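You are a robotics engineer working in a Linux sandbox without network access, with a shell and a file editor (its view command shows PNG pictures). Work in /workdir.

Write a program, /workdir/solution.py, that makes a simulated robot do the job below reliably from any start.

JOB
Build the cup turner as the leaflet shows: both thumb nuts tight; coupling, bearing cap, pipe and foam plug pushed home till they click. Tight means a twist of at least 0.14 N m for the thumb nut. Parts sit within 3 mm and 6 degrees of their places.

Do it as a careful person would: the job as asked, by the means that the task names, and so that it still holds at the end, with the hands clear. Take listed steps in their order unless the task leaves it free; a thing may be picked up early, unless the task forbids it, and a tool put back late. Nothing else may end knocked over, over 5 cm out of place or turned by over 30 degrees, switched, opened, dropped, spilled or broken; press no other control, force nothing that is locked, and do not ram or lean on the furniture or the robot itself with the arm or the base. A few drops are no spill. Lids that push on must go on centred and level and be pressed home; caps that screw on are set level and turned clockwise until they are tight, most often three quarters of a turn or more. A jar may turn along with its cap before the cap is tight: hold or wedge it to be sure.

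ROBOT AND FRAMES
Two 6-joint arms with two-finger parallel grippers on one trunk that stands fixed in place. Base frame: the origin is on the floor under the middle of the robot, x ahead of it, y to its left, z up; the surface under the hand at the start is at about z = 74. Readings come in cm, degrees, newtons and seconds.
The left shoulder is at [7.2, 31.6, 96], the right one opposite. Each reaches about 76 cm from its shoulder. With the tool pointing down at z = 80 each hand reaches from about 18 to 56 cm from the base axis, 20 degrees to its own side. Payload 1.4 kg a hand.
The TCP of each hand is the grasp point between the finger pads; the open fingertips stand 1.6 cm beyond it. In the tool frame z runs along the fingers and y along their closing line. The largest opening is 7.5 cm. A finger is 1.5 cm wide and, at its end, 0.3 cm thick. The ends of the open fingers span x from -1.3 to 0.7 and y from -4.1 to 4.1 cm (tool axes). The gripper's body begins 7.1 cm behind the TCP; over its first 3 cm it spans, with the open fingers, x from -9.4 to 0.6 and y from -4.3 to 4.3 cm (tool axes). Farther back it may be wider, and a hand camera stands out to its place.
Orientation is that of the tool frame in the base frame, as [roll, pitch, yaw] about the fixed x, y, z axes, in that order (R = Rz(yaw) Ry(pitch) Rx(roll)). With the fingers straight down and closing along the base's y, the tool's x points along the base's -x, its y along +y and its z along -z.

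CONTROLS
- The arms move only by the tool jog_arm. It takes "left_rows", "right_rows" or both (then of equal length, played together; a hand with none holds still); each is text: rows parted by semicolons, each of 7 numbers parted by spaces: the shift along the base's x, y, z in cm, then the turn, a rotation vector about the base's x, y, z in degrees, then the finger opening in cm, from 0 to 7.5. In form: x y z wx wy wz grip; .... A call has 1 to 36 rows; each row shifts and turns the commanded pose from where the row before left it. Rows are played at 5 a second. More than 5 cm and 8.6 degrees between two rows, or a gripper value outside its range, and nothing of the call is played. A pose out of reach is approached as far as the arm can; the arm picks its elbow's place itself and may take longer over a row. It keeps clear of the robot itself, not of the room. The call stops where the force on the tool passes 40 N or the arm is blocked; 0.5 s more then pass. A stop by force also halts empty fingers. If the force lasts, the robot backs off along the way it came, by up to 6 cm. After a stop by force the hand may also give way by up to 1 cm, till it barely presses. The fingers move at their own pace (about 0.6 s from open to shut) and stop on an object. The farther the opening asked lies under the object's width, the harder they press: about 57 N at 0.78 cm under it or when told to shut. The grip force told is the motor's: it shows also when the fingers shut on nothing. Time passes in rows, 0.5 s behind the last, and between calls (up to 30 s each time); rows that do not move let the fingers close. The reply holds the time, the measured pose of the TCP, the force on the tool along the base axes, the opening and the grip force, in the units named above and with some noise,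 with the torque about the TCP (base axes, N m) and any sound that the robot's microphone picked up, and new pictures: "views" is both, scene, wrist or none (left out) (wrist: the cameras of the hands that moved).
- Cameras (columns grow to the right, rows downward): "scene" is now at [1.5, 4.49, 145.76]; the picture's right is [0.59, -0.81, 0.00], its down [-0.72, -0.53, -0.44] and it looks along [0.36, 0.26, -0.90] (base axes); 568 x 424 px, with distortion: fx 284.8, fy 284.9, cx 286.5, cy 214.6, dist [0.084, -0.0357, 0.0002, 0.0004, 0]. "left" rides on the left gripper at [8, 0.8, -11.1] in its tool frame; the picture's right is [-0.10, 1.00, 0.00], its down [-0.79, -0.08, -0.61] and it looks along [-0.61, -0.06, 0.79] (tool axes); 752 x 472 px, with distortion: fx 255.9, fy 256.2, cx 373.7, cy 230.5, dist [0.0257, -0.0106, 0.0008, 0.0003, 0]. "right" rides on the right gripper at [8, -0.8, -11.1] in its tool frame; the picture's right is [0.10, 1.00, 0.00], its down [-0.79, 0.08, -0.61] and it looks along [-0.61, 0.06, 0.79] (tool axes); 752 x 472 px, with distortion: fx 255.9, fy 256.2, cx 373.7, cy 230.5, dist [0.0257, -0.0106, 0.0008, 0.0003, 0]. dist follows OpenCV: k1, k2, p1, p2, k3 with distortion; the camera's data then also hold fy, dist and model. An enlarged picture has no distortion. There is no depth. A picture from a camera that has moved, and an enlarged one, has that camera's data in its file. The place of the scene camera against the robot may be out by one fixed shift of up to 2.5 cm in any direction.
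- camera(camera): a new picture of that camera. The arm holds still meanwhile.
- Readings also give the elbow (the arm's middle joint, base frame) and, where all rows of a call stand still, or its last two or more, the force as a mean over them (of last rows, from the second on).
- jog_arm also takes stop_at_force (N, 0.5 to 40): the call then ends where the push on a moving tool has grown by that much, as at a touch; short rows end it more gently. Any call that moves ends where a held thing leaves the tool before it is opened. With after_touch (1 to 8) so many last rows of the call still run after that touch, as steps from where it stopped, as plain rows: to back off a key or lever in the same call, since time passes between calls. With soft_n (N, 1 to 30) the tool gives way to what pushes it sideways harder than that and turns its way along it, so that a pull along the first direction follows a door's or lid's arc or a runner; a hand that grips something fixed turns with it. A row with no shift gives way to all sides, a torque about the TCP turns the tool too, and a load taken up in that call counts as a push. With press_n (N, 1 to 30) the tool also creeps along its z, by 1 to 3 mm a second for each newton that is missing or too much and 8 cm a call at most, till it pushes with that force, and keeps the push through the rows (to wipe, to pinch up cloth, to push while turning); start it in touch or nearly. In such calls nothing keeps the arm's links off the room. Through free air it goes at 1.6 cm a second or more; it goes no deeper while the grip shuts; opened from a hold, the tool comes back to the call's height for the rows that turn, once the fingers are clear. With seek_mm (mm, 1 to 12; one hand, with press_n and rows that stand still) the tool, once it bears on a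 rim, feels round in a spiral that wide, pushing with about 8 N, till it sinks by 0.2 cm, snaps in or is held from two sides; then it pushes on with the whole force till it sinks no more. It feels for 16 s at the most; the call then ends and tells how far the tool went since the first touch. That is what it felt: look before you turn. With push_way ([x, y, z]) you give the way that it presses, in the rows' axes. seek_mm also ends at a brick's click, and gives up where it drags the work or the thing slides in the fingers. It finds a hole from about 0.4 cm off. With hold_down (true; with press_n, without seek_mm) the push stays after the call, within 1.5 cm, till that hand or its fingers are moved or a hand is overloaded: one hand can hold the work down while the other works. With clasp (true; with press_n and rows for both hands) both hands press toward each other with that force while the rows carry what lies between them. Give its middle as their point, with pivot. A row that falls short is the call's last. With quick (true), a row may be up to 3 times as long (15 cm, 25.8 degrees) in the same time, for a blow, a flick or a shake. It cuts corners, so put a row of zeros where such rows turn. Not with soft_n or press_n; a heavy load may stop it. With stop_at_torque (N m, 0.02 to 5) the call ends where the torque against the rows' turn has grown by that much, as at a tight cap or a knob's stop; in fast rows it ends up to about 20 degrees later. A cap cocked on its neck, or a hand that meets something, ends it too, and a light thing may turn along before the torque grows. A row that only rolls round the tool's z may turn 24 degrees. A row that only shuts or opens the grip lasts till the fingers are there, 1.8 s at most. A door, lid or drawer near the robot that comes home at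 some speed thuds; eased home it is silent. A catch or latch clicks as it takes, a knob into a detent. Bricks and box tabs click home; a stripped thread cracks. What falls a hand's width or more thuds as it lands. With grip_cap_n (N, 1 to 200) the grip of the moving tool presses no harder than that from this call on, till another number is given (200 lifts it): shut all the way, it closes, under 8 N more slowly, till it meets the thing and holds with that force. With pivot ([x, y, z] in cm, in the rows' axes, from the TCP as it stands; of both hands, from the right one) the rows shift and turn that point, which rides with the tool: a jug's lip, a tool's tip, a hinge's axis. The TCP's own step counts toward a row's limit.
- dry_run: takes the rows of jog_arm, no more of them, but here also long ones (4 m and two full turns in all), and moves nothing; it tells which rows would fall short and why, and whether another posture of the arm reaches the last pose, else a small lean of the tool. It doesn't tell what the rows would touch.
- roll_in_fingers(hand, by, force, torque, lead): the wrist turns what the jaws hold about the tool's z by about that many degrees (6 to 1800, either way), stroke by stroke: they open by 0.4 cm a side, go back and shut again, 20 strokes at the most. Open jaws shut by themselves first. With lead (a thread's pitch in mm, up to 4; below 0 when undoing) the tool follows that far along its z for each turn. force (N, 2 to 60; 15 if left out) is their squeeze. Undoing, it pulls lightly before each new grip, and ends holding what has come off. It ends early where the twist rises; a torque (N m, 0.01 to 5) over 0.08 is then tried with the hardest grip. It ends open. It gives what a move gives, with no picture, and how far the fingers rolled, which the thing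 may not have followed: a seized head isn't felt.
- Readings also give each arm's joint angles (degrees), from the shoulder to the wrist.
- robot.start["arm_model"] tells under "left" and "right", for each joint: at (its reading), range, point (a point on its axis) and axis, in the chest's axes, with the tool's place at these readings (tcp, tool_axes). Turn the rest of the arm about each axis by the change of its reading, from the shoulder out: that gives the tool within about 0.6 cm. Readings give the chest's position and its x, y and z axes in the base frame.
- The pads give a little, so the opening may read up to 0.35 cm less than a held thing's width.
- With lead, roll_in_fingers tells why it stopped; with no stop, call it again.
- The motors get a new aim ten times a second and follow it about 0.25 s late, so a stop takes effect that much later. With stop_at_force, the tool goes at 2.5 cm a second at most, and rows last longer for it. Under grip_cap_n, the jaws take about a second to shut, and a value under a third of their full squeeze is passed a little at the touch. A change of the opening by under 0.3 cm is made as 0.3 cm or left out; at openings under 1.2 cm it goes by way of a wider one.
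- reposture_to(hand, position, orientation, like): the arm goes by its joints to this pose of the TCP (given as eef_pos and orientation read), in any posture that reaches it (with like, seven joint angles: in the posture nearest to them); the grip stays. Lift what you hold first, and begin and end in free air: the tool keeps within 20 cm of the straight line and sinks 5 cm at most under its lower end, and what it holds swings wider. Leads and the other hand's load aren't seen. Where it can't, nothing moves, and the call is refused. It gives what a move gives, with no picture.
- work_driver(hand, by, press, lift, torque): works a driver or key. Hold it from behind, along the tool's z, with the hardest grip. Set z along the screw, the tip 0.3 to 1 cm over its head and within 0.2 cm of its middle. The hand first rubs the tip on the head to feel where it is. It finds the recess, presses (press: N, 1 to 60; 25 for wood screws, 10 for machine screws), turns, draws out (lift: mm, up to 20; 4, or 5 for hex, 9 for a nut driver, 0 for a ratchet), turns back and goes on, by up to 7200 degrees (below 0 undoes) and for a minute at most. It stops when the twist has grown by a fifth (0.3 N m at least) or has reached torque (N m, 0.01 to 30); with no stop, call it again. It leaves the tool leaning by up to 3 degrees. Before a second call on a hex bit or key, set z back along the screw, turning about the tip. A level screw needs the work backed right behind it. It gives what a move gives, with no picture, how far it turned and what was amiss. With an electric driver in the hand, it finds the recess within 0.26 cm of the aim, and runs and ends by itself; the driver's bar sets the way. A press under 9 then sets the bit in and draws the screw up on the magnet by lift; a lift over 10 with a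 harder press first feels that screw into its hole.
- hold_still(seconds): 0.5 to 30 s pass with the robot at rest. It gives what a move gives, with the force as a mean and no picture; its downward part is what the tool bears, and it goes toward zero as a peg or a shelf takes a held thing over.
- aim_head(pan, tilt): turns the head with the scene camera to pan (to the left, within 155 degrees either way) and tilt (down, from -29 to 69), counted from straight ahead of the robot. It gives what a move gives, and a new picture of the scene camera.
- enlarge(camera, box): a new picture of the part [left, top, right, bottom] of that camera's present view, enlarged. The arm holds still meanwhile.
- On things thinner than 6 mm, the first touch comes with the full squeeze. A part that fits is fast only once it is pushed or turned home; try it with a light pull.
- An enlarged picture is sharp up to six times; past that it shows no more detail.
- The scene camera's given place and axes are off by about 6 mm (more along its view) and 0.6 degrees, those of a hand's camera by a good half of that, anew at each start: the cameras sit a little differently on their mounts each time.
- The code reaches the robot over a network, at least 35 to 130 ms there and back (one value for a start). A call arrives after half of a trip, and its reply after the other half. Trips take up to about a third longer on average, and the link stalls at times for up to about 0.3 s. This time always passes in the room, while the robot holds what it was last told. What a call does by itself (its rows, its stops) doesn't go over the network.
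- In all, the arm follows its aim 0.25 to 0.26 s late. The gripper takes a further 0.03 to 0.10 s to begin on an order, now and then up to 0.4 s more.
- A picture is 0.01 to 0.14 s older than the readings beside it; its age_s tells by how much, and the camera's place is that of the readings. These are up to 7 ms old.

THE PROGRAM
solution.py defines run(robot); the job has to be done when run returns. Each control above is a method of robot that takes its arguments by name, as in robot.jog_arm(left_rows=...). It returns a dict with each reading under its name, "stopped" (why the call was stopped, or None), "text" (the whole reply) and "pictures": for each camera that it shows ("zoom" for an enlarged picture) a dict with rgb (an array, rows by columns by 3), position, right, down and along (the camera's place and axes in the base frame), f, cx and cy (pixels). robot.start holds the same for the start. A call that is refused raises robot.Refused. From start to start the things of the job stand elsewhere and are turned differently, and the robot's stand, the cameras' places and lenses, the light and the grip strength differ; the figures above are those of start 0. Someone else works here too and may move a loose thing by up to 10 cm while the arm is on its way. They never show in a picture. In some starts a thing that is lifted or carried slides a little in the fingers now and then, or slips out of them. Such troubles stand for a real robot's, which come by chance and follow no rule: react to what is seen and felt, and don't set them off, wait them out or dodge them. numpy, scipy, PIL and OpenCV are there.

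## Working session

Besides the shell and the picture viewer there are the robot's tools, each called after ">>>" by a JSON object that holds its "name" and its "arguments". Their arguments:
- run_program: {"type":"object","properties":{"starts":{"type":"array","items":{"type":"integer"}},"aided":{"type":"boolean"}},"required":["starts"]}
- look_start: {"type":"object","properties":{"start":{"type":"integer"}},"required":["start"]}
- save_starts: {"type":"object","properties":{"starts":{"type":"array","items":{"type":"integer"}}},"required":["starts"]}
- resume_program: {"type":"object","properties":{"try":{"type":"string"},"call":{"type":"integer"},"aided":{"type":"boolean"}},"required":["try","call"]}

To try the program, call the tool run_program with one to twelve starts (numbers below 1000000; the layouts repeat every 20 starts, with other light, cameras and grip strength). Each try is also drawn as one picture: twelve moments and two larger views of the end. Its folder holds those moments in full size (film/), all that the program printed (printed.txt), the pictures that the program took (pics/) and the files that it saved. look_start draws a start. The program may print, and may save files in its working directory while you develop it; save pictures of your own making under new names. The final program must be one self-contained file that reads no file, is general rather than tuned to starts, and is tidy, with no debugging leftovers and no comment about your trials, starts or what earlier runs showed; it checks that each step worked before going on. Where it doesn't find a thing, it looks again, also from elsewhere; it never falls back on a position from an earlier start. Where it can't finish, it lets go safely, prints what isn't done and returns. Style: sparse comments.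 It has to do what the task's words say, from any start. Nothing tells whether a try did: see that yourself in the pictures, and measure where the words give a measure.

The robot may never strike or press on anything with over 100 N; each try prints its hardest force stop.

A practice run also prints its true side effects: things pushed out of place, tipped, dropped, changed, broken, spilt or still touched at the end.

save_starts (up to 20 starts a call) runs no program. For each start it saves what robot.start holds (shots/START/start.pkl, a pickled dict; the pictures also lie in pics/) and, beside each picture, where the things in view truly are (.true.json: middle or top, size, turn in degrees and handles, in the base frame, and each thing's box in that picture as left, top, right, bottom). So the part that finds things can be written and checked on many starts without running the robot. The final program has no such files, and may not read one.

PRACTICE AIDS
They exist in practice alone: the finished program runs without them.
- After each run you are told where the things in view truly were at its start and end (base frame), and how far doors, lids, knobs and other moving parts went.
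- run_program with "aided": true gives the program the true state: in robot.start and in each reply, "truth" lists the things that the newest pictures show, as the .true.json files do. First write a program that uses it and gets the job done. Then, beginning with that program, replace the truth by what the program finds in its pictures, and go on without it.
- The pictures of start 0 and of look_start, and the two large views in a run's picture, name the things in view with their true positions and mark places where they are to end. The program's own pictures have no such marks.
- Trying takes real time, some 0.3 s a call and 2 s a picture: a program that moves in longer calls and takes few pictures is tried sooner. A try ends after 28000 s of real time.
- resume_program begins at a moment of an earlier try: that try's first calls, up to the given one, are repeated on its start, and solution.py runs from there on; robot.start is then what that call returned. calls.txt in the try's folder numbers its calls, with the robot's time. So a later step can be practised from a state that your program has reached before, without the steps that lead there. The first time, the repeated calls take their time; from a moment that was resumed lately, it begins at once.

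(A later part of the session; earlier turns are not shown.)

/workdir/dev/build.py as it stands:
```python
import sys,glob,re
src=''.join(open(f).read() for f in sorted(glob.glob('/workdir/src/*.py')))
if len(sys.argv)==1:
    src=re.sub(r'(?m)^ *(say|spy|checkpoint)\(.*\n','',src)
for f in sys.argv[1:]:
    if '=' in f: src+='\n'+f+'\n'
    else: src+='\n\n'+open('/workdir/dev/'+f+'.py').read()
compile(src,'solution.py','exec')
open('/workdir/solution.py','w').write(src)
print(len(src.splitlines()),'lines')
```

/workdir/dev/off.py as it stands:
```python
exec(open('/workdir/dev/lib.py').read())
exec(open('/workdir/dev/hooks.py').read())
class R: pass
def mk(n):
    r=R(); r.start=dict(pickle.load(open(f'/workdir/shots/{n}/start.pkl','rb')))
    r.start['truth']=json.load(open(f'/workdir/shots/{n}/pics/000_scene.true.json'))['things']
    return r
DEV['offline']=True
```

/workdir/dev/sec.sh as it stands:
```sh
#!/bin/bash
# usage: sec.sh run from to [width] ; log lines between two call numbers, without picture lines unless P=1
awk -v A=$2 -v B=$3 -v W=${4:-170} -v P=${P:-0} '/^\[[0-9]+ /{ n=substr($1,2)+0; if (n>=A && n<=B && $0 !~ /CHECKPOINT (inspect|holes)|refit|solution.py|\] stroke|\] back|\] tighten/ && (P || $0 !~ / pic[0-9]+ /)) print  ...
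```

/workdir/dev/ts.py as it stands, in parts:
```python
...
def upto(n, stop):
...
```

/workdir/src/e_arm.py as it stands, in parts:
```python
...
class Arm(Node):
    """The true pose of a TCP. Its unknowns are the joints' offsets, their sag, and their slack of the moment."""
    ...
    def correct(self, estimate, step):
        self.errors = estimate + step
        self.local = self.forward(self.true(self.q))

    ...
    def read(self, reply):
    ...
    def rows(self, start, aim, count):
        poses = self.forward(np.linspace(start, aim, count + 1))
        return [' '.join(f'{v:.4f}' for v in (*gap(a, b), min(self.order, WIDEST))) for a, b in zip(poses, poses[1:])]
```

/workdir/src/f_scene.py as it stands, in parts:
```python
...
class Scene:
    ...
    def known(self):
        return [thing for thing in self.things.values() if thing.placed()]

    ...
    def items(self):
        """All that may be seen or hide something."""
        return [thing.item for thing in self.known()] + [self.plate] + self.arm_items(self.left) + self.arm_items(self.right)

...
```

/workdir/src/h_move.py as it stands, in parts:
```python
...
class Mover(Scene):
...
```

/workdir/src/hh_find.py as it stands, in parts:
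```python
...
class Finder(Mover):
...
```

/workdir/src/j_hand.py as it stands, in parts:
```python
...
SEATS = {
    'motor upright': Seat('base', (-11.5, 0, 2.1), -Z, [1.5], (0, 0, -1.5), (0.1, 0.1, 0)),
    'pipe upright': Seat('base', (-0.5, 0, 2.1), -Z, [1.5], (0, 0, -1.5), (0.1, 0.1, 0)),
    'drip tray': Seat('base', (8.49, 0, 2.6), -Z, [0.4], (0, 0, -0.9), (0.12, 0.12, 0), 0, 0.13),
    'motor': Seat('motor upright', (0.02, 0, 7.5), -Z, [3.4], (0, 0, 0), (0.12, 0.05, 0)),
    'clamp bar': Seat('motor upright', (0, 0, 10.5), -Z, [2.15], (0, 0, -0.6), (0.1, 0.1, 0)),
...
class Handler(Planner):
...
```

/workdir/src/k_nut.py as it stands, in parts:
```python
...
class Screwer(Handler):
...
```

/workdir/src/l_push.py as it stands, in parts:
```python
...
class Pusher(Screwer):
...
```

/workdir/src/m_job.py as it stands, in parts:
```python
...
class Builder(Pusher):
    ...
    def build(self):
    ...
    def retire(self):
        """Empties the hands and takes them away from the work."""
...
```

```bash
cd /workdir; dev/sec.sh 056_start38 486 700 170 | grep -v "\] press [0-9]" | head -90
```

```text
[486 0s] resumed [ 0.04 0.07 -0.03 -0.04 0.01 0.04]
[486 0s] resumed [-0.1 -0.04 0.07 -0.03 -0.04 -0.09]
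[486 0s] CHECKPOINT bearing cap
[489 1078s] inspect bearing cap [ 0.68 0. -0.73] ((72.20 1.16 B1 90 0) (52.94 0.98 B1 11 11) (25.19 0.80 B1 21 21))
[492 1086s] inspect bearing cap [-0.52 0.44 -0.73] ((135.85 1.26 B1 88 1) (95.26 0.99 B1 10 10) (60.56 0.99 B1 16 16))
[492 1086s] ways bearing cap target (50 0) ()
[492 1086s] ways bearing cap outlet (50 0) ((20.87 left True))
[500 1106s] gripped bearing cap 1.40 1.30 [-0.07 -0.04 0.01 -0.05 -0.06 -0.03]
[501 1107s] lifted [ 0.6 0.1 -0.8] [-0.05 -0.07 0.99 -0.27 0.34 -0.1 ]
[502 1109s] ways bearing cap target (1 0) ()
[502 1109s] ways bearing cap outlet (1 0) ((16.63 left True))
[504 1120s] hold [ 0.05 -0.01 0.08 0.42 -0.73 0.18] 0.00
[513 1143s] gripped bearing cap 1.20 1.07 [ 0.1 0. -0.03 -0.33 -0.34 -0.36]
[516 1154s] ways bearing cap target (0 1) ((14.82 right True))
[518 1160s] hold [-0.08 0.02 -0.02 -0.02 0.38 0.36] 0.00
[527 1181s] gripped bearing cap 1.20 1.05 [ 0. -0.01 0.09 -0.07 0.04 0.1 ]
[530 1190s] ways bearing cap target (1 0) ((2.16 left False))
[532 1198s] hold [-0.04 -0.01 0.1 0.7 0.4 0.06] 0.00
[539 1216s] try 0 [0. 0. 0.] 1.31
[540 1220s] fed 0.08 [-0.3 -0.5 2.9] [0.09 0.01 0.08]
[544 1224s] bearing cap sits [ 0.03 0.01 -0.05 0.03 0. 0.31]
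[544 1224s] touch left 3.79 [-0.02 -0. -1. ] [ 0.08 1. -0. ]
[560 1260s] jog_arm heard: snap
[563 1265s] pressed 20 0.19 None True
[564 1266s] CHECKPOINT pipe
[564 1266s] ways pipe target (20 50) ((8.74 right False))
[572 1289s] gripped pipe 2.14 1.99 [-0. 0.13 -0.05 -0.15 0.01 0.06]
[573 1290s] lifted [ 0.3 -0.6 -0.3] [-0.12 -0.04 0.74 -0.31 0.16 0.1 ]
[574 1292s] ways pipe target (0 1) ((6.23 right False))
[576 1294s] hold [ 0.08 0. -0.09 0.08 -0.28 0.23] 0.00
[583 1310s] try 0 [0. 0. 0.] 8.83
[584 1313s] fed 8.00 [-2.6 -6. -1.6] [ 8. -0.16 -0.46]
[586 1318s] try 1 [-0. 0.08 -0.09] 8.84
[587 1322s] fed 8.00 [-1.9 -3.4 -1.4] [ 8. 0.12 -0.49]
[590 1329s] try 2 [ 0. -0.16 0.01] 8.88
[591 1333s] fed 6.97 [-0.3 -0.7 0. ] [ 6.97 -0.17 0.26]
[592 1338s] fed 2.05 [-0.4 -0.1 -0.2] [2.05 0.04 0.09]
[599 1352s] try 0 [0. 0. 0.] 2.01
[600 1356s] fed -0.35 [ 1.3 1.1 -0.4] [-0.35 -0.22 0.08]
[600 1356s] touch left 6.45 [ 0.4 -0.84 -0.36] [0.76 0.09 0.65]
[602 1361s] again False (motor n2)
[609 1375s] jog_arm stopped in row 5 (right hand): the arm was blocked
[613 1382s] jog_arm heard: snap
[616 1387s] pressed 10.00 0.48 None True
[621 1392s] pipe sits [ 0.01 -0.1 0.08 3.02 -0.64 0.48]
[621 1392s] CHECKPOINT foam plug
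[621 1392s] ways foam plug target (1 2) ((5.77 left False) (7.58 right False))
[631 1426s] jog_arm stopped in row 1 (left hand): the held thing left the tool
[632 1427s] gripped foam plug 5.60 4.24 [ 0.04 -0.01 0.08 0.21 0.04 -0.11]
[633 1429s] lifted [-0.4 0. -0.4] [-0.04 0.12 0.76 0.4 0.39 -0. ]
[634 1430s] ways foam plug target (1 0) ((4.83 left False))
[636 1432s] hold [ 0. 0. 0.02 -0.03 0.25 -0.19] 0.00
[639 1438s] try 0 [0. 0. 0.] 3.69
[640 1442s] fed 1.66 [-0.9 1.2 -0.1] [ 1.66 -0.06 -0.02]
[641 1445s] fed -0.29 [ 1.4 -1.1 -0.6] [-0.29 -0.11 0. ]
[645 1450s] foam plug sits [-0.06 0.33 -0.08 -1.24 0. -0.67]
[646 1458s] touch right 4.21 [ 0.07 0.98 -0.18] [-1. 0.07 0.02]
[649 1469s] touch left 7.10 [ 0.37 -0.79 -0.49] [ 0.24 -0.43 0.87]
[657 1486s] jog_arm heard: snap
[660 1490s] pressed 8 0.38 None True
[662 1493s] CHECKPOINT built
[666 1509s] lean -0.32 [-0.1 0.04 -0.04 -0.31 -1.7 -0.09] [-0.01 0.03 0.02 0.09 0.02 -0.31]
[666 1509s] touch left 6.48 [ 0.4 -0.85 -0.35] [0.76 0.1 0.64]
[673 1535s] again False (bush)
[674 1535s] again False (pipe)
[674 1535s] lean -0.16 [-0.11 0.06 -0.02 0.11 -0.36 -0.12] [-0.01 0.06 -0. 0.31 0.79 -0.42]
[674 1535s] touch left 6.45 [ 0.41 -0.84 -0.37] [0.76 0.09 0.64]
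[683 1566s] lean -0.11 [-0.1 0.06 0.01 0.13 -0.08 0.03] [ 0.01 0.06 0.01 0.44 1.02 -0.32]
[686 1576s] JUDGE (bush[ 0.2 -0.02 -0. ] cap[ 0.2 -0.02 -0. ])
```

```bash
cd /workdir && cat dev/dry.py | head -70; cat dev/ts.py
```

```text
exec(open('/workdir/dev/off.py').read())
import re; from plot import scatter
s=Mover(mk(0)); a=s.left
for arm in s.arms: arm.errors*=0
D=pickle.load(open('/workdir/runs/015_start0/dry.pkl','rb'))
def boundary(d):
    m=re.search(r'short by ([\d.]+) cm',d[2]); A,B=d[1][-2:]
    return shifted(B,unit(A[:3,3]-B[:3,3])*float(m[1]))
body=[boundary(d) for d in D if d[0]=='body' and "robot's body" in d[2]]
hand=[(boundary(d),d) for d in D if d[0]=='hand' and "row 3 (row 3: the arm would meet the other" in d[2]]
if __name__=='__main__':
    R=[]
    for T in body:
        q=a.inverse(T); H=moved(T,a.hand_balls(7.5)); Lk=a.link_balls(q); Lk=Lk[-4:]
        B=np.concatenate([H,Lk]); k=np.argmin(B[:,0]-B[:,3]); R.append([*B[k],k>=len(H),q[2],q[3],T[2,3]])
    R=np.array(R)
    P=[scatter(R[:,1],R[:,0]-R[:,3],R[:,2],'xmin vs y, z'),scatter(R[:,2],R[:,0]-R[:,3],R[:,1],'xmin vs z, y'),scatter(R[:,5],R[:,0]-R[:,3],R[:,4],'xmin vs q3, link')]
    cl=[]
    for T,d in hand:
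        s.right.q=d[3]; room=Solids(s.right.blocks(opening=2.5)); H=np.concatenate([moved(T,a.hand_balls(2.5)),a.link_balls(a.inverse(T))])
        dist=room.distances(H[:,:3])-H[:,3]; i,j=np.unravel_index(dist.argmin(),dist.shape)
        cl.append((dist.min(),i,*apply(inv(T),H[j,:3])))
    cl=np.array(cl); P.append(scatter(cl[:,4],cl[:,0],cl[:,1],'clear vs tool z, block')); mont(P,'/tmp/d1.png',2)
# offline scenes from the truth
exec(open('/workdir/dev/off.py').read())
def truth_scene(n, cls=None):
    d = [p for p in sorted(glob.glob(f'/workdir/runs/03[5-7]_start{n}')) if os.path.exists(p + '/survey.pkl')][-1]
    r = R(); r.start = pickle.load(open(d + '/start.pkl', 'rb'))
    s = (cls or Builder)(r); from_truth(s)
    tr = {}
    for t in r.start['truth']: tr.setdefault(t['name'], []).append(t)
    s.things['first board'].kit, s.things['second board'].kit = (KITS[0], SAME), (KITS[1], SAME)
    sg = np.array((0.2, 0.2, 0.05, 0.5, 0.5, 1.5))
    t = tr['bearing cap'][0]
    s.put(s.things['bearing cap'], s.table, pose(t['centre'], rot(t['yaw'] * Z) @ rot((t['tilt'] if t['tilt'] < 170 else 0) * Y)), sg)
    for n_, m, k in (('first nut', 'thumb nut', 0), ('second nut', 'thumb nut', 1)):
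        t = tr[m][k]; s.put(s.things[n_], s.table, pose(t['centre'], rot(t['yaw'] * Z) @ rot(t['tilt'] * Y)), sg)
    s.put(s.things['leaflet'], s.table, pose((s.front() + 35, s.things['base'].T[1, 3], 74), rot(-90 * Z)), sg)
    for t in s.things.values():
        if t.name in SEATS:
            sup = s.under(t, t.T[:3, 3], 0)[0]; s.put(t, sup, t.T, sg)
            if 'nut' in t.name and sup is s.table:
                B = s.things['first board']; d = Solids(carried(B.shape.blocks, B.T)).clearance(moved(t.T, t.shape.balls))
                if d < 0: s.put(t, sup, shifted(t.T, d * Y), sg)
    for a in s.arms:
        a.q = np.array([-88.0, -25, 112, 70, 90, 0]); a.correct(a.errors, 0)
    return s
def plan_view(s, label='', extra=()):
    k = 5; im = np.full((70 * k, 130 * k, 3), 255, np.uint8)
    px = lambda p: np.c_[(90 - p[:, 1]) * k, (80 - p[:, 0]) * k].round().astype(np.int32)
    for x in range(10, 80, 10): cv2.line(im, (0, (80 - x) * k), (999, (80 - x) * k), (225,) * 3); cv2.putText(im, str(x), (0, (80 - x) * k), 0, 0.35, (0, 0, 0))
    for y in range(-40, 91, 10): cv2.line(im, ((90 - y) * k, 0), ((90 - y) * k, 999), (225,) * 3); cv2.putText(im, str(y), ((90 - y) * k, 10), 0, 0.35, (0, 0, 0))
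    for t in s.known():
        h = cv2.convexHull(px(t.corners())); cv2.polylines(im, [h], True, (0, 0, 160) if t.name == 'base' else (60, 60, 60), 1)
        cv2.putText(im, nm(t), tuple(px(t.middle()[None])[0].tolist()), 0, 0.35, (200, 0, 0))
    b = s.things['base']; cv2.circle(im, tuple(px(apply(b.T, [(-11.5, 0, 0)]))[0].tolist()), 4, (0, 0, 200), -1)
    for P in extra: cv2.polylines(im, [px(P)], True, (0, 160, 0), 1)
    cv2.putText(im, label, (30, 30), 0, 0.7, (0, 0, 0), 2)
    return im
def upto(n, stop):
    s = truth_scene(n); b = s.base
    for k in range(3):
        m = s.base_move()
        if not m: break
        b.local = inv(s.table.T) @ m[2]
    for name in SEATS:
        if name == stop: break
        th = s.things[name]; s.put(th, s.things[SEATS[name].host], s.seat(th)[0], np.zeros(6)); th.fitted = True
    return s
```

```bash
cd /workdir && sed -n 60,199p src/e_arm.py; cat src/k_nut.py
```

```text
            balls([(-4.4, 0, z) for z in (-11, -14, -17)], 4.2), balls(apply(mount, [(0, 0, -1.3)]), 2.9),
            balls([(x, 0, -13.5) for x in (1, 3.5, 6)], 1.8)])
        # Links as (joint, from, to, radius)
        self.links = [(1, (0, 0, 8), (0, 0, 26.4), 5.5), (2, (-4, 0, 0), (-6, 0, 24.5), 4.8),
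                      (3, (0, 0, 0), (0, 0, 7.4), 4.5), (3, (0, 0, 7.4), (-6.5, 0, 7.4), 4.2)]

    def frames(self, q):
        T, out = SAME, []
        for k, (offset, axis, sign, zero) in enumerate(self.joints):
            T = T @ shifted(about(axis, sign * (q[..., k] - zero)), offset)
            out.append(T)
        return out

    def forward(self, q):
        return self.frames(q)[-1] @ TOOL

    def inverse(self, T):
        """Joint angles for tool poses; not a number where the pose is too far."""
        wrist = T @ inv(TOOL)
        x, y, z = np.moveaxis(wrist[..., :3, 3] - self.shoulder, -1, 0)
        swing = np.arctan2(y, x) / RAD
        M = about(2, -swing) @ wrist
        pitch = np.arctan2(M[..., 0, 2], M[..., 2, 2]) % (2 * np.pi)
        u, v, forearm = np.hypot(x, y) - 2 - 7.4 * np.sin(pitch), z - 7.4 * np.cos(pitch), np.hypot(6, 24.5)
        cosine = (u * u + v * v - 26.4 ** 2 - forearm ** 2) / (2 * 26.4 * forearm)
        bend = np.arccos(np.where(np.abs(cosine) < 1, cosine, np.nan))
        upper = (np.arctan2(u, v) - np.arctan2(forearm * np.sin(bend), 26.4 + forearm * np.cos(bend))) / RAD
        elbow = (bend + np.arctan2(6, 24.5)) / RAD
        return np.stack([self.sign * swing, upper, elbow, pitch / RAD - upper - elbow,
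                         90 - self.sign * np.arcsin(np.clip(M[..., 1, 2], -1, 1)) / RAD,
                         self.sign * np.arctan2(M[..., 1, 0], M[..., 1, 1]) / RAD], -1)

    def error_slopes(self, q):
        """How the unknowns add to the joint readings; sag goes with each joint's lever."""
        levers = np.sin(np.cumsum(q[..., 1:4], -1) * RAD) * (1.0, 0.9, 0.7)
        S = np.tile(np.c_[np.eye(6), np.zeros((6, 3)), np.eye(6)], q.shape[:-1] + (1, 1))
        S[..., [1, 2, 3], [6, 7, 8]] = np.cumsum(levers[..., ::-1], -1)[..., ::-1] - (1.5, 0.9, 0.1)
        return S

    def true(self, q):
        return q + self.error_slopes(q) @ self.errors

    def readings_for(self, T):
        true = self.inverse(T)
        return true - self.error_slopes(true - self.errors[:6]) @ self.errors

    def ease(self, T):
        """How far the joints stay from their limits, and the elbow from being straight."""
        q = self.readings_for(T)
        return np.nan_to_num(np.minimum(np.minimum(q - LOW, HIGH - q).min(-1), q[..., 2] - 26), nan=-99)

    def play(self, lost=False):
        return np.r_[np.full(6, 1.2 * lost), np.zeros(3), 2 * SLACK]

    def estimate(self):
        return self.errors

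    def correct(self, estimate, step):
        self.errors = estimate + step
        self.local = self.forward(self.true(self.q))

    def twists(self):
        columns = []
        for T, (_, axis, sign, _) in zip(self.frames(self.true(self.q)), self.joints):
            columns.append(np.r_[np.cross(T[:3, 3], T[:3, axis]) * RAD, T[:3, axis]] * sign)
        return np.array(columns).T @ self.error_slopes(self.q)

    def read(self, reply):
        R = Rotation.from_euler('xyz', reply[self.side + '_orientation'], degrees=True).as_matrix()
        q = self.inverse(pose(reply[self.side + '_eef_pos'], R))
        if np.isnan(q).any():
            q = np.delete(reply[self.side + '_joint angles'], 2)
        keep = 1 if self.q is None else np.exp(-norm(q - self.q) / 25)
        self.belief.fade(self.slot[9:], keep, SLACK)
        self.q, self.opening = q, reply[self.side + '_gripper_width']
        self.force, self.moment = np.array(reply[self.side + '_ft_force']), np.array(reply[self.side + '_moment'])
        self.correct(self.errors * np.r_[np.ones(9), np.full(6, keep)], 0)

    def finger_items(self):
        return [Item(mesh, self, pose((0, k * self.opening / 2, 0))) for k, mesh in self.fingers.items()]

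    def hand_balls(self, opening):
        fingers = [rows + (0, k * opening / 2, 0, 0) for k, rows in self.finger_balls.items()]
        return np.concatenate(fingers + [self.body_balls])

    def link_balls(self, q):
        frames = self.frames(q)
        return np.concatenate([balls(apply(frames[k], np.linspace(a, b, int(norm(np.subtract(a, b)) / 5) + 2)), r)
                               for k, a, b, r in self.links])

    def hand_blocks(self, opening):
        hand, levels, half = list(self.body_blocks), (TIP, 1, 0.55, 0.1, -0.5, -1.1, -2.3, -3.9, -6.3), opening / 2
        zs, backs, _, outers = np.array(FINGER[::-1]).T
        for k, (upper, lower) in itertools.product((1, -1), zip(levels, levels[1:])):
            across = k * half, k * (half + np.interp(lower, zs, outers))
            hand.append(block((np.interp(lower, zs, backs), 0.65), across, (lower, upper)))
        return hand

    @functools.cache
    def outline(self, opening):
        return Solids(self.hand_blocks(opening))

    def link_blocks(self, q):
        frames = self.frames(q)
        return [rod(r - 0.7, -3, norm(np.subtract(b, a)) + 3, frames[k] @ pose(a, between(Z, np.subtract(b, a))))
                for k, a, b, r in self.links]

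    def blocks(self):
        return carried(self.hand_blocks(self.opening), self.T) + self.link_blocks(self.true(self.q))

    def line(self, T, pace=1.0, start=None):
        """Joint readings along a straight move to the pose T, in steps of about pace."""
        start = self.T if start is None else start
        step = gap(start, T)
        n = int(max(norm(step[:3]), norm(step[3:]) / 2.5) / pace) + 1
        return self.readings_for(np.array([nudged(start, step * (k + 1) / n) for k in range(n)]))

    def aims(self, path):
        """Commands for a path of joint readings, each joint led by its friction."""
        last, way, out = self.q, np.zeros(6), []
        for q in path:
            moves = np.abs(q - last) > 0.15
            way = np.where(moves, np.sign(q - last), way)
            last = np.where(moves, q, last)
            out.append(q + way * FRICTION)
        return out

    def give(self, q, point, force):
        """How far the aims have to lie beyond the joints for a push with that force at that point."""
        torques = [sign * (T[..., :3, axis] * np.cross(point - T[..., :3, 3], force)).sum(-1) / 100
                   for T, (_, axis, sign, _) in zip(self.frames(q), self.joints)]
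        return np.stack(torques, -1) / STIFFNESS

    def strides(self, start, aim, length):
        step = gap(self.forward(start), self.forward(aim)) / length
        return int(max(norm(step[:3]) / 4.6, norm(step[3:]) / 8)) + 1

    def rows(self, start, aim, count):
        poses = self.forward(np.linspace(start, aim, count + 1))
        return [' '.join(f'{v:.4f}' for v in (*gap(a, b), min(self.order, WIDEST))) for a, b in zip(poses, poses[1:])]


# ---------------------------------------------------------------- thumb nuts

PITCH, TIGHT = 0.1, 0.26  # cm for a turn, and the twist to aim at in N m


class Screwer(Handler):
    def over_nut(self, nut, yaws):
        """Tool poses that hold a nut from above."""
        host = self.things['motor upright'].T
        centre = host @ pose((*SEATS[nut.name].at[:2], nut.local[2, 3] + 1.38))
        return centre @ about(2, np.asarray(yaws) - heading(host[:3, 0])) @ turn(180 * Y)

    def swing(self, arm, nut):
        """The first and last yaw of the longest free stroke."""
        yaws, room, hand = np.arange(270, -271, -5), self.room(arm, (nut, self.other(arm))), arm.hand_balls(4.2)
        poses = self.over_nut(nut, yaws)
        free = [e > 7 and self.clearance(arm, room, q, hand[hand[:, 2] < -2]) > 0.5
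                for e, q in zip(arm.ease(poses), arm.readings_for(poses))]
        runs = [[yaw for _, yaw in run] for good, run in itertools.groupby(zip(free, yaws), lambda p: p[0]) if good]
        run = max(runs, key=len, default=[0])
        return run[0], run[-1]

    def regrip(self, nut):
        """Sets the open hand that can turn it the farthest round a nut on its stud."""
        arm = max(self.arms, key=lambda a: -np.diff(self.swing(a, nut)))
        first, last = self.swing(arm, nut)
        if first - last < 55:
            raise Trouble(f'there is no room to turn the {nut.name}')
        self.park(self.other(arm))
        self.travel(arm, self.over_nut(nut, first) @ BACK_OFF, 4.2)
        self.expect(nut, self.picture(arm.side))
        arm.exit = 4.5 * Z
        self.slide(arm, self.over_nut(nut, first) @ pose((0, 0, -1.2)))
        self.close_look(arm.side, nut.T[:3, 3], 3)
        self.settle(arm, self.over_nut(nut, first), 0.1)
        return arm

    def start_nut(self, arm, nut, opening):
        """Leaves a held nut on its stud; tells the arm if its hand can go on to turn it from where it is."""
        host, seat = self.things['motor upright'], SEATS[nut.name]
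        askew = angle(arm.T[:3, 2], -Z) > 8 or norm(nut.local[:2, 3]) > 0.3
        if askew:
            self.release(arm, nut, opening, seat.proud)
        arm.held, arm.exit, nut.fitted = None, None if askew else 4.5 * Z, True
        self.put(nut, host, host.T @ pose(seat.at + seat.proud * Z), (0.03, 0.03, 0.08, 0.5, 0.5, 0))
        if not askew and -np.diff(self.swing(arm, nut)) > 120:
            return arm
        self.fingers(arm, opening)
        self.leave(arm)

    def screw(self, arm, nut):
        """Runs a nut that stands on its stud down, and tightens it."""
        arm, seat = arm or self.regrip(nut), SEATS[nut.name]
        first, last = self.swing(arm, nut)

        def yaw():
            return (first + last) / 2 + wrap(heading(-arm.T[:3, 0]) - (first + last) / 2)

        def arc(to, step, press=0.0):
            poses = self.over_nut(nut, np.linspace(yaw(), to, int(abs(to - yaw()) / step) + 2)[1:])
            poses[:-1, 2, 3] += 0.3 * (not press)
            path = arm.readings_for(poses)
            return path + arm.give(path, nut.T[:3, 3], -press * Z)

        def tighten():
            self.fingers(arm, 0, grip_cap_n=200)
            aim, twists = yaw(), [0]
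            while aim > last and (len(twists) < 12 or twists[-1] > 0.13):
                aim -= 5
                self.jog({arm: arm.aims(arc(aim, 20, 1.5))})
                twists.append(arm.moment[2])
                say('tighten', aim, yaw(), arm.moment)
                if np.mean(twists[-2:]) > TIGHT:
                    return True
            return False

        seated = False
        for stroke in range(32):
            self.fingers(arm, 0, grip_cap_n=18)
            if not 1.6 < arm.opening < 2.5:
                raise Trouble(f'the fingers missed the {nut.name}')
            if not seated:
                before = yaw()
                seated = self.jog({arm: arm.aims(arc(last, 15, 2.5))}, quick=True, stop_at_torque=0.11)
                seated = seated or arm.moment[2] > 0.13
                nut.local[2, 3] = max(nut.local[2, 3] - PITCH * (before - yaw()) / 360, seat.at[2])
                say('stroke', stroke, seated, gap(self.over_nut(nut, yaw()), arm.T), arm.moment, arm.opening, nut.local[2, 3])
            if seated and yaw() > last + 45:
                if tighten():
                    break
                seated = False
            self.fingers(arm, 4.2)
            self.shake(arm, arc(first, 21), 4, quick=True)
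            say('back', gap(self.over_nut(nut, yaw()), arm.T))
            if stroke % 5 == 2:
                self.belief.loosen(nut, 0.1 * np.eye(6)[2])
                self.close_look(arm.side, nut.T[:3, 3], 3)
        else:
            raise Trouble(f'the {nut.name} does not get tight')
        self.fingers(arm, 4.2, grip_cap_n=200)
        self.leave(arm)
        self.belief.loosen(nut, 0.1 * np.eye(6)[2])
        self.close_look(arm.side, nut.T[:3, 3], 3)
        say(nut.name, 'sits', gap(pose(seat.at), nut.local))
```

```bash
cd /workdir && cat > dev/mock.py <<'EOF'
# offline smoke test of the whole logic with ideal arms and eyes: python dev/mock.py layout first_step [score]
exec(open('/workdir/dev/ts.py').read())
M = dict(width={}, caps=0, score=float(sys.argv[3]) if len(sys.argv) > 3 else 0.6)
_give = Arm.give
def jog(self, plans, **o):
    for arm, aims in plans.items():
        assert np.isfinite(np.array(aims, float)).all()
        arm.rows(arm.aim, aims[-1], 1); arm.aim = aims[-1]; arm.q = aims[-1] - M.pop('lead' + arm.side, 0); arm.correct(arm.errors, 0)
        arm.opening = max(arm.order, M['width'].get(arm, 0)); arm.force = 0 * Z; arm.moment = np.array([0, 0, 0.3])
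Mover.jog = jog
_feed = Handler.feed
Handler.feed = lambda self, arm, T, force: _feed(self, arm, T, 0 * force)
_bear = Pusher.bear
def bear(self, loads):
    if loads[0][1] > 10 and not (self.done[-1] == 'bush' and M['caps'] == 0): self.sounds += 'snap'
    return _bear(self, [(p._replace(T=p.arm.T), 0) for p, f in loads])
Pusher.bear = bear
_cap = Pusher.press_cap
def press_cap(self, cap):
    if not M['caps']: cap.local[2, 3] -= 0.13
    _cap(self, cap); M['caps'] += 1
Pusher.press_cap = press_cap
_take = Handler.take
def take(self, arm, thing, grip):
    M['width'][arm] = grip.width - 0.1; return _take(self, arm, thing, grip)
Handler.take = take
_touch = Pusher.touch
def touch(self, arms, *a):
    for arm in arms: M['width'][arm] = 0
    return _touch(self, arms, *a)
Pusher.touch = touch
_screw = Screwer.screw
def screw(self, arm, nut):
    M['width'] = {a: 2.1 for a in self.arms}; _screw(self, arm, nut)
Screwer.screw = screw
_sq = Pusher.squeeze_home
def sq(self, c): _sq(self, c); self.sounds += 'snap'
Pusher.squeeze_home = sq
Scene.picture = lambda self, camera, *a: self.lenses[camera]
Scene.aim_head = lambda self, p: self.lenses['scene']
Scene.match = lambda self, pic: {t: (M['score'] if isinstance(t.parent, Arm) else 0.6, 50) for t in self.known()}
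Scene.register = _register
Scene.call = lambda self, name, **k: {}
Finder.confirm = lambda self, t: t.known
def checkpoint(s, label): say('STEP', label)
_say = say
def say(*a):
    if not a[0].startswith((' ', 'press', 'stroke', 'tighten', 'back', 'try', 'hold')) or 'V' in os.environ: _say(*a)
n, first = int(sys.argv[1]), sys.argv[2]
s = upto(n, first); s.done = list(itertools.takewhile(first.__ne__, SEATS))
for a in s.arms: a.aim = a.q
s.build(); s.retire()
EOF
export OMP_NUM_THREADS=1 OPENBLAS_NUM_THREADS=1; python dev/mock.py 18 coupling 0.4 2>&1 | cut -c1-150 | tail -60
```

```text
[0 0s] lifted [0. 0. 0.] [-0.   0.   1.2  0.   0.   0. ]
[0 0s] ways bush target (1 0) ((1.01 left False))
[0 0s] fed 1.72 [0. 0. 0.] [0.   0.   1.72]
[0 0s] fed -0.15 [0. 0. 0.] [ 0.    0.   -0.15]
[0 0s] bush sits [0. 0. 0. 0. 0. 0.]
[0 0s] STEP bearing cap
[0 0s] ways bearing cap target (80 0) ()
[0 0s] ways bearing cap outlet (80 0) ((22.90 left True))
[0 0s] gripped bearing cap 1.40 1.30 [ 0.    0.    0.    0.01 -0.01  0.  ]
[0 0s] lifted [0. 0. 0.] [ 0.    0.    1.2   0.01 -0.01  0.  ]
[0 0s] ways bearing cap target (1 0) ()
[0 0s] ways bearing cap outlet (1 0) ((18.71 left True))
[0 0s] gripped bearing cap 1.20 1.10 [-0. -0. -0. -0.  0. -0.]
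[0 0s] ways bearing cap target (0 1) ((15.40 right True))
[0 0s] gripped bearing cap 1.20 1.10 [ 0. -0.  0. -0. -0. -0.]
[0 0s] ways bearing cap target (1 0) ((1.97 left False))
[0 0s] fed -0.02 [0. 0. 0.] [ 0.    0.   -0.02]
[0 0s] bearing cap sits [0. 0. 0. 0. 0. 0.]
[0 0s] touch left 3.92 [ 0.14 -0.01 -0.99] [-0.09 -1.    0.  ]
[0 0s] cap stands -0.00
[0 0s] TROUBLE the bearing cap does not click
[0 0s] ways bearing cap target (8 0) ()
[0 0s] ways bearing cap outlet (8 0) ((26.09 left True))
[0 0s] gripped bearing cap 1.20 1.10 [ 0. -0.  0. -0. -0. -0.]
[0 0s] lifted [0. 0. 0.] [ 0.  -0.   1.2 -0.  -0.   0. ]
[0 0s] comes along (0.60 0.60)
[0 0s] ways bearing cap target (1 0) ()
[0 0s] ways bearing cap outlet (1 0) ((21.06 left True))
[0 0s] gripped bearing cap 1.20 1.10 [ 0.    0.    0.    0.   -0.01 -0.  ]
[0 0s] ways bearing cap target (0 1) ()
[0 0s] ways bearing cap outlet (0 1) ((11.20 right False))
[0 0s] ways bearing cap target (3 11) ((9.75 left False))
[0 0s] gripped bearing cap 1.20 1.10 [-0.    0.   -0.    0.    0.01  0.  ]
[0 0s] lifted [0. 0. 0.] [-0.    0.    1.2   0.    0.01 -0.  ]
[0 0s] ways bearing cap target (1 0) ((3.73 left False))
[0 0s] fed -0.02 [0. 0. 0.] [ 0.    0.   -0.02]
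[0 0s] bearing cap sits [0. 0. 0. 0. 0. 0.]
[0 0s] touch left 3.92 [ 0.14 -0.01 -0.99] [-0.09 -1.    0.  ]
[0 0s] STEP pipe
[0 0s] ways pipe target (16 48) ((8.83 right False))
[0 0s] gripped pipe 2.14 2.04 [ 0.  0.  0.  0. -0. -0.]
[0 0s] lifted [0. 0. 0.] [ 0.   0.   1.2  0.  -0.  -0. ]
[0 0s] ways pipe target (0 1) ((6.27 right False))
[0 0s] fed 7.12 [0. 0. 0.] [ 7.12 -0.   -0.  ]
[0 0s] fed 2.25 [0. 0. 0.] [ 2.25 -0.   -0.01]
[0 0s] fed 0.20 [0. 0. 0.] [ 0.2  -0.   -0.01]
[0 0s] touch left 6.49 [ 0.4  -0.85 -0.34] [0.74 0.08 0.66]
[0 0s] pipe sits [0. 0. 0. 0. 0. 0.]
[0 0s] STEP foam plug
[0 0s] ways foam plug target (1 1) ((5.79 left False) (8.06 right False))
[0 0s] gripped foam plug 5.60 5.50 [ 0. -0.  0. -0. -0.  0.]
[0 0s] lifted [0. 0. 0.] [ 0.  -0.   1.2 -0.  -0.   0. ]
[0 0s] ways foam plug target (1 0) ((5.00 left False))
[0 0s] fed 1.97 [0. 0. 0.] [1.97 0.   0.  ]
[0 0s] fed -0.20 [0. 0. 0.] [-0.2  0.   0. ]
[0 0s] foam plug sits [0. 0. 0. 0. 0. 0.]
[0 0s] touch right 3.76 [ 0.09  0.98 -0.17] [-1.    0.09 -0.  ]
[0 0s] touch left 6.49 [ 0.4  -0.85 -0.34] [0.74 0.08 0.66]
[0 0s] STEP built
[0 0s] lean -0.00 [-0.  0. -0.  0.  0.  0.] [-0.  0. -0.  0.  0.  0.]
```

```bash
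cd /workdir && python dev/build.py hooks t8 MAXT=7 MAXS=3600
```

```text
2989 lines
```

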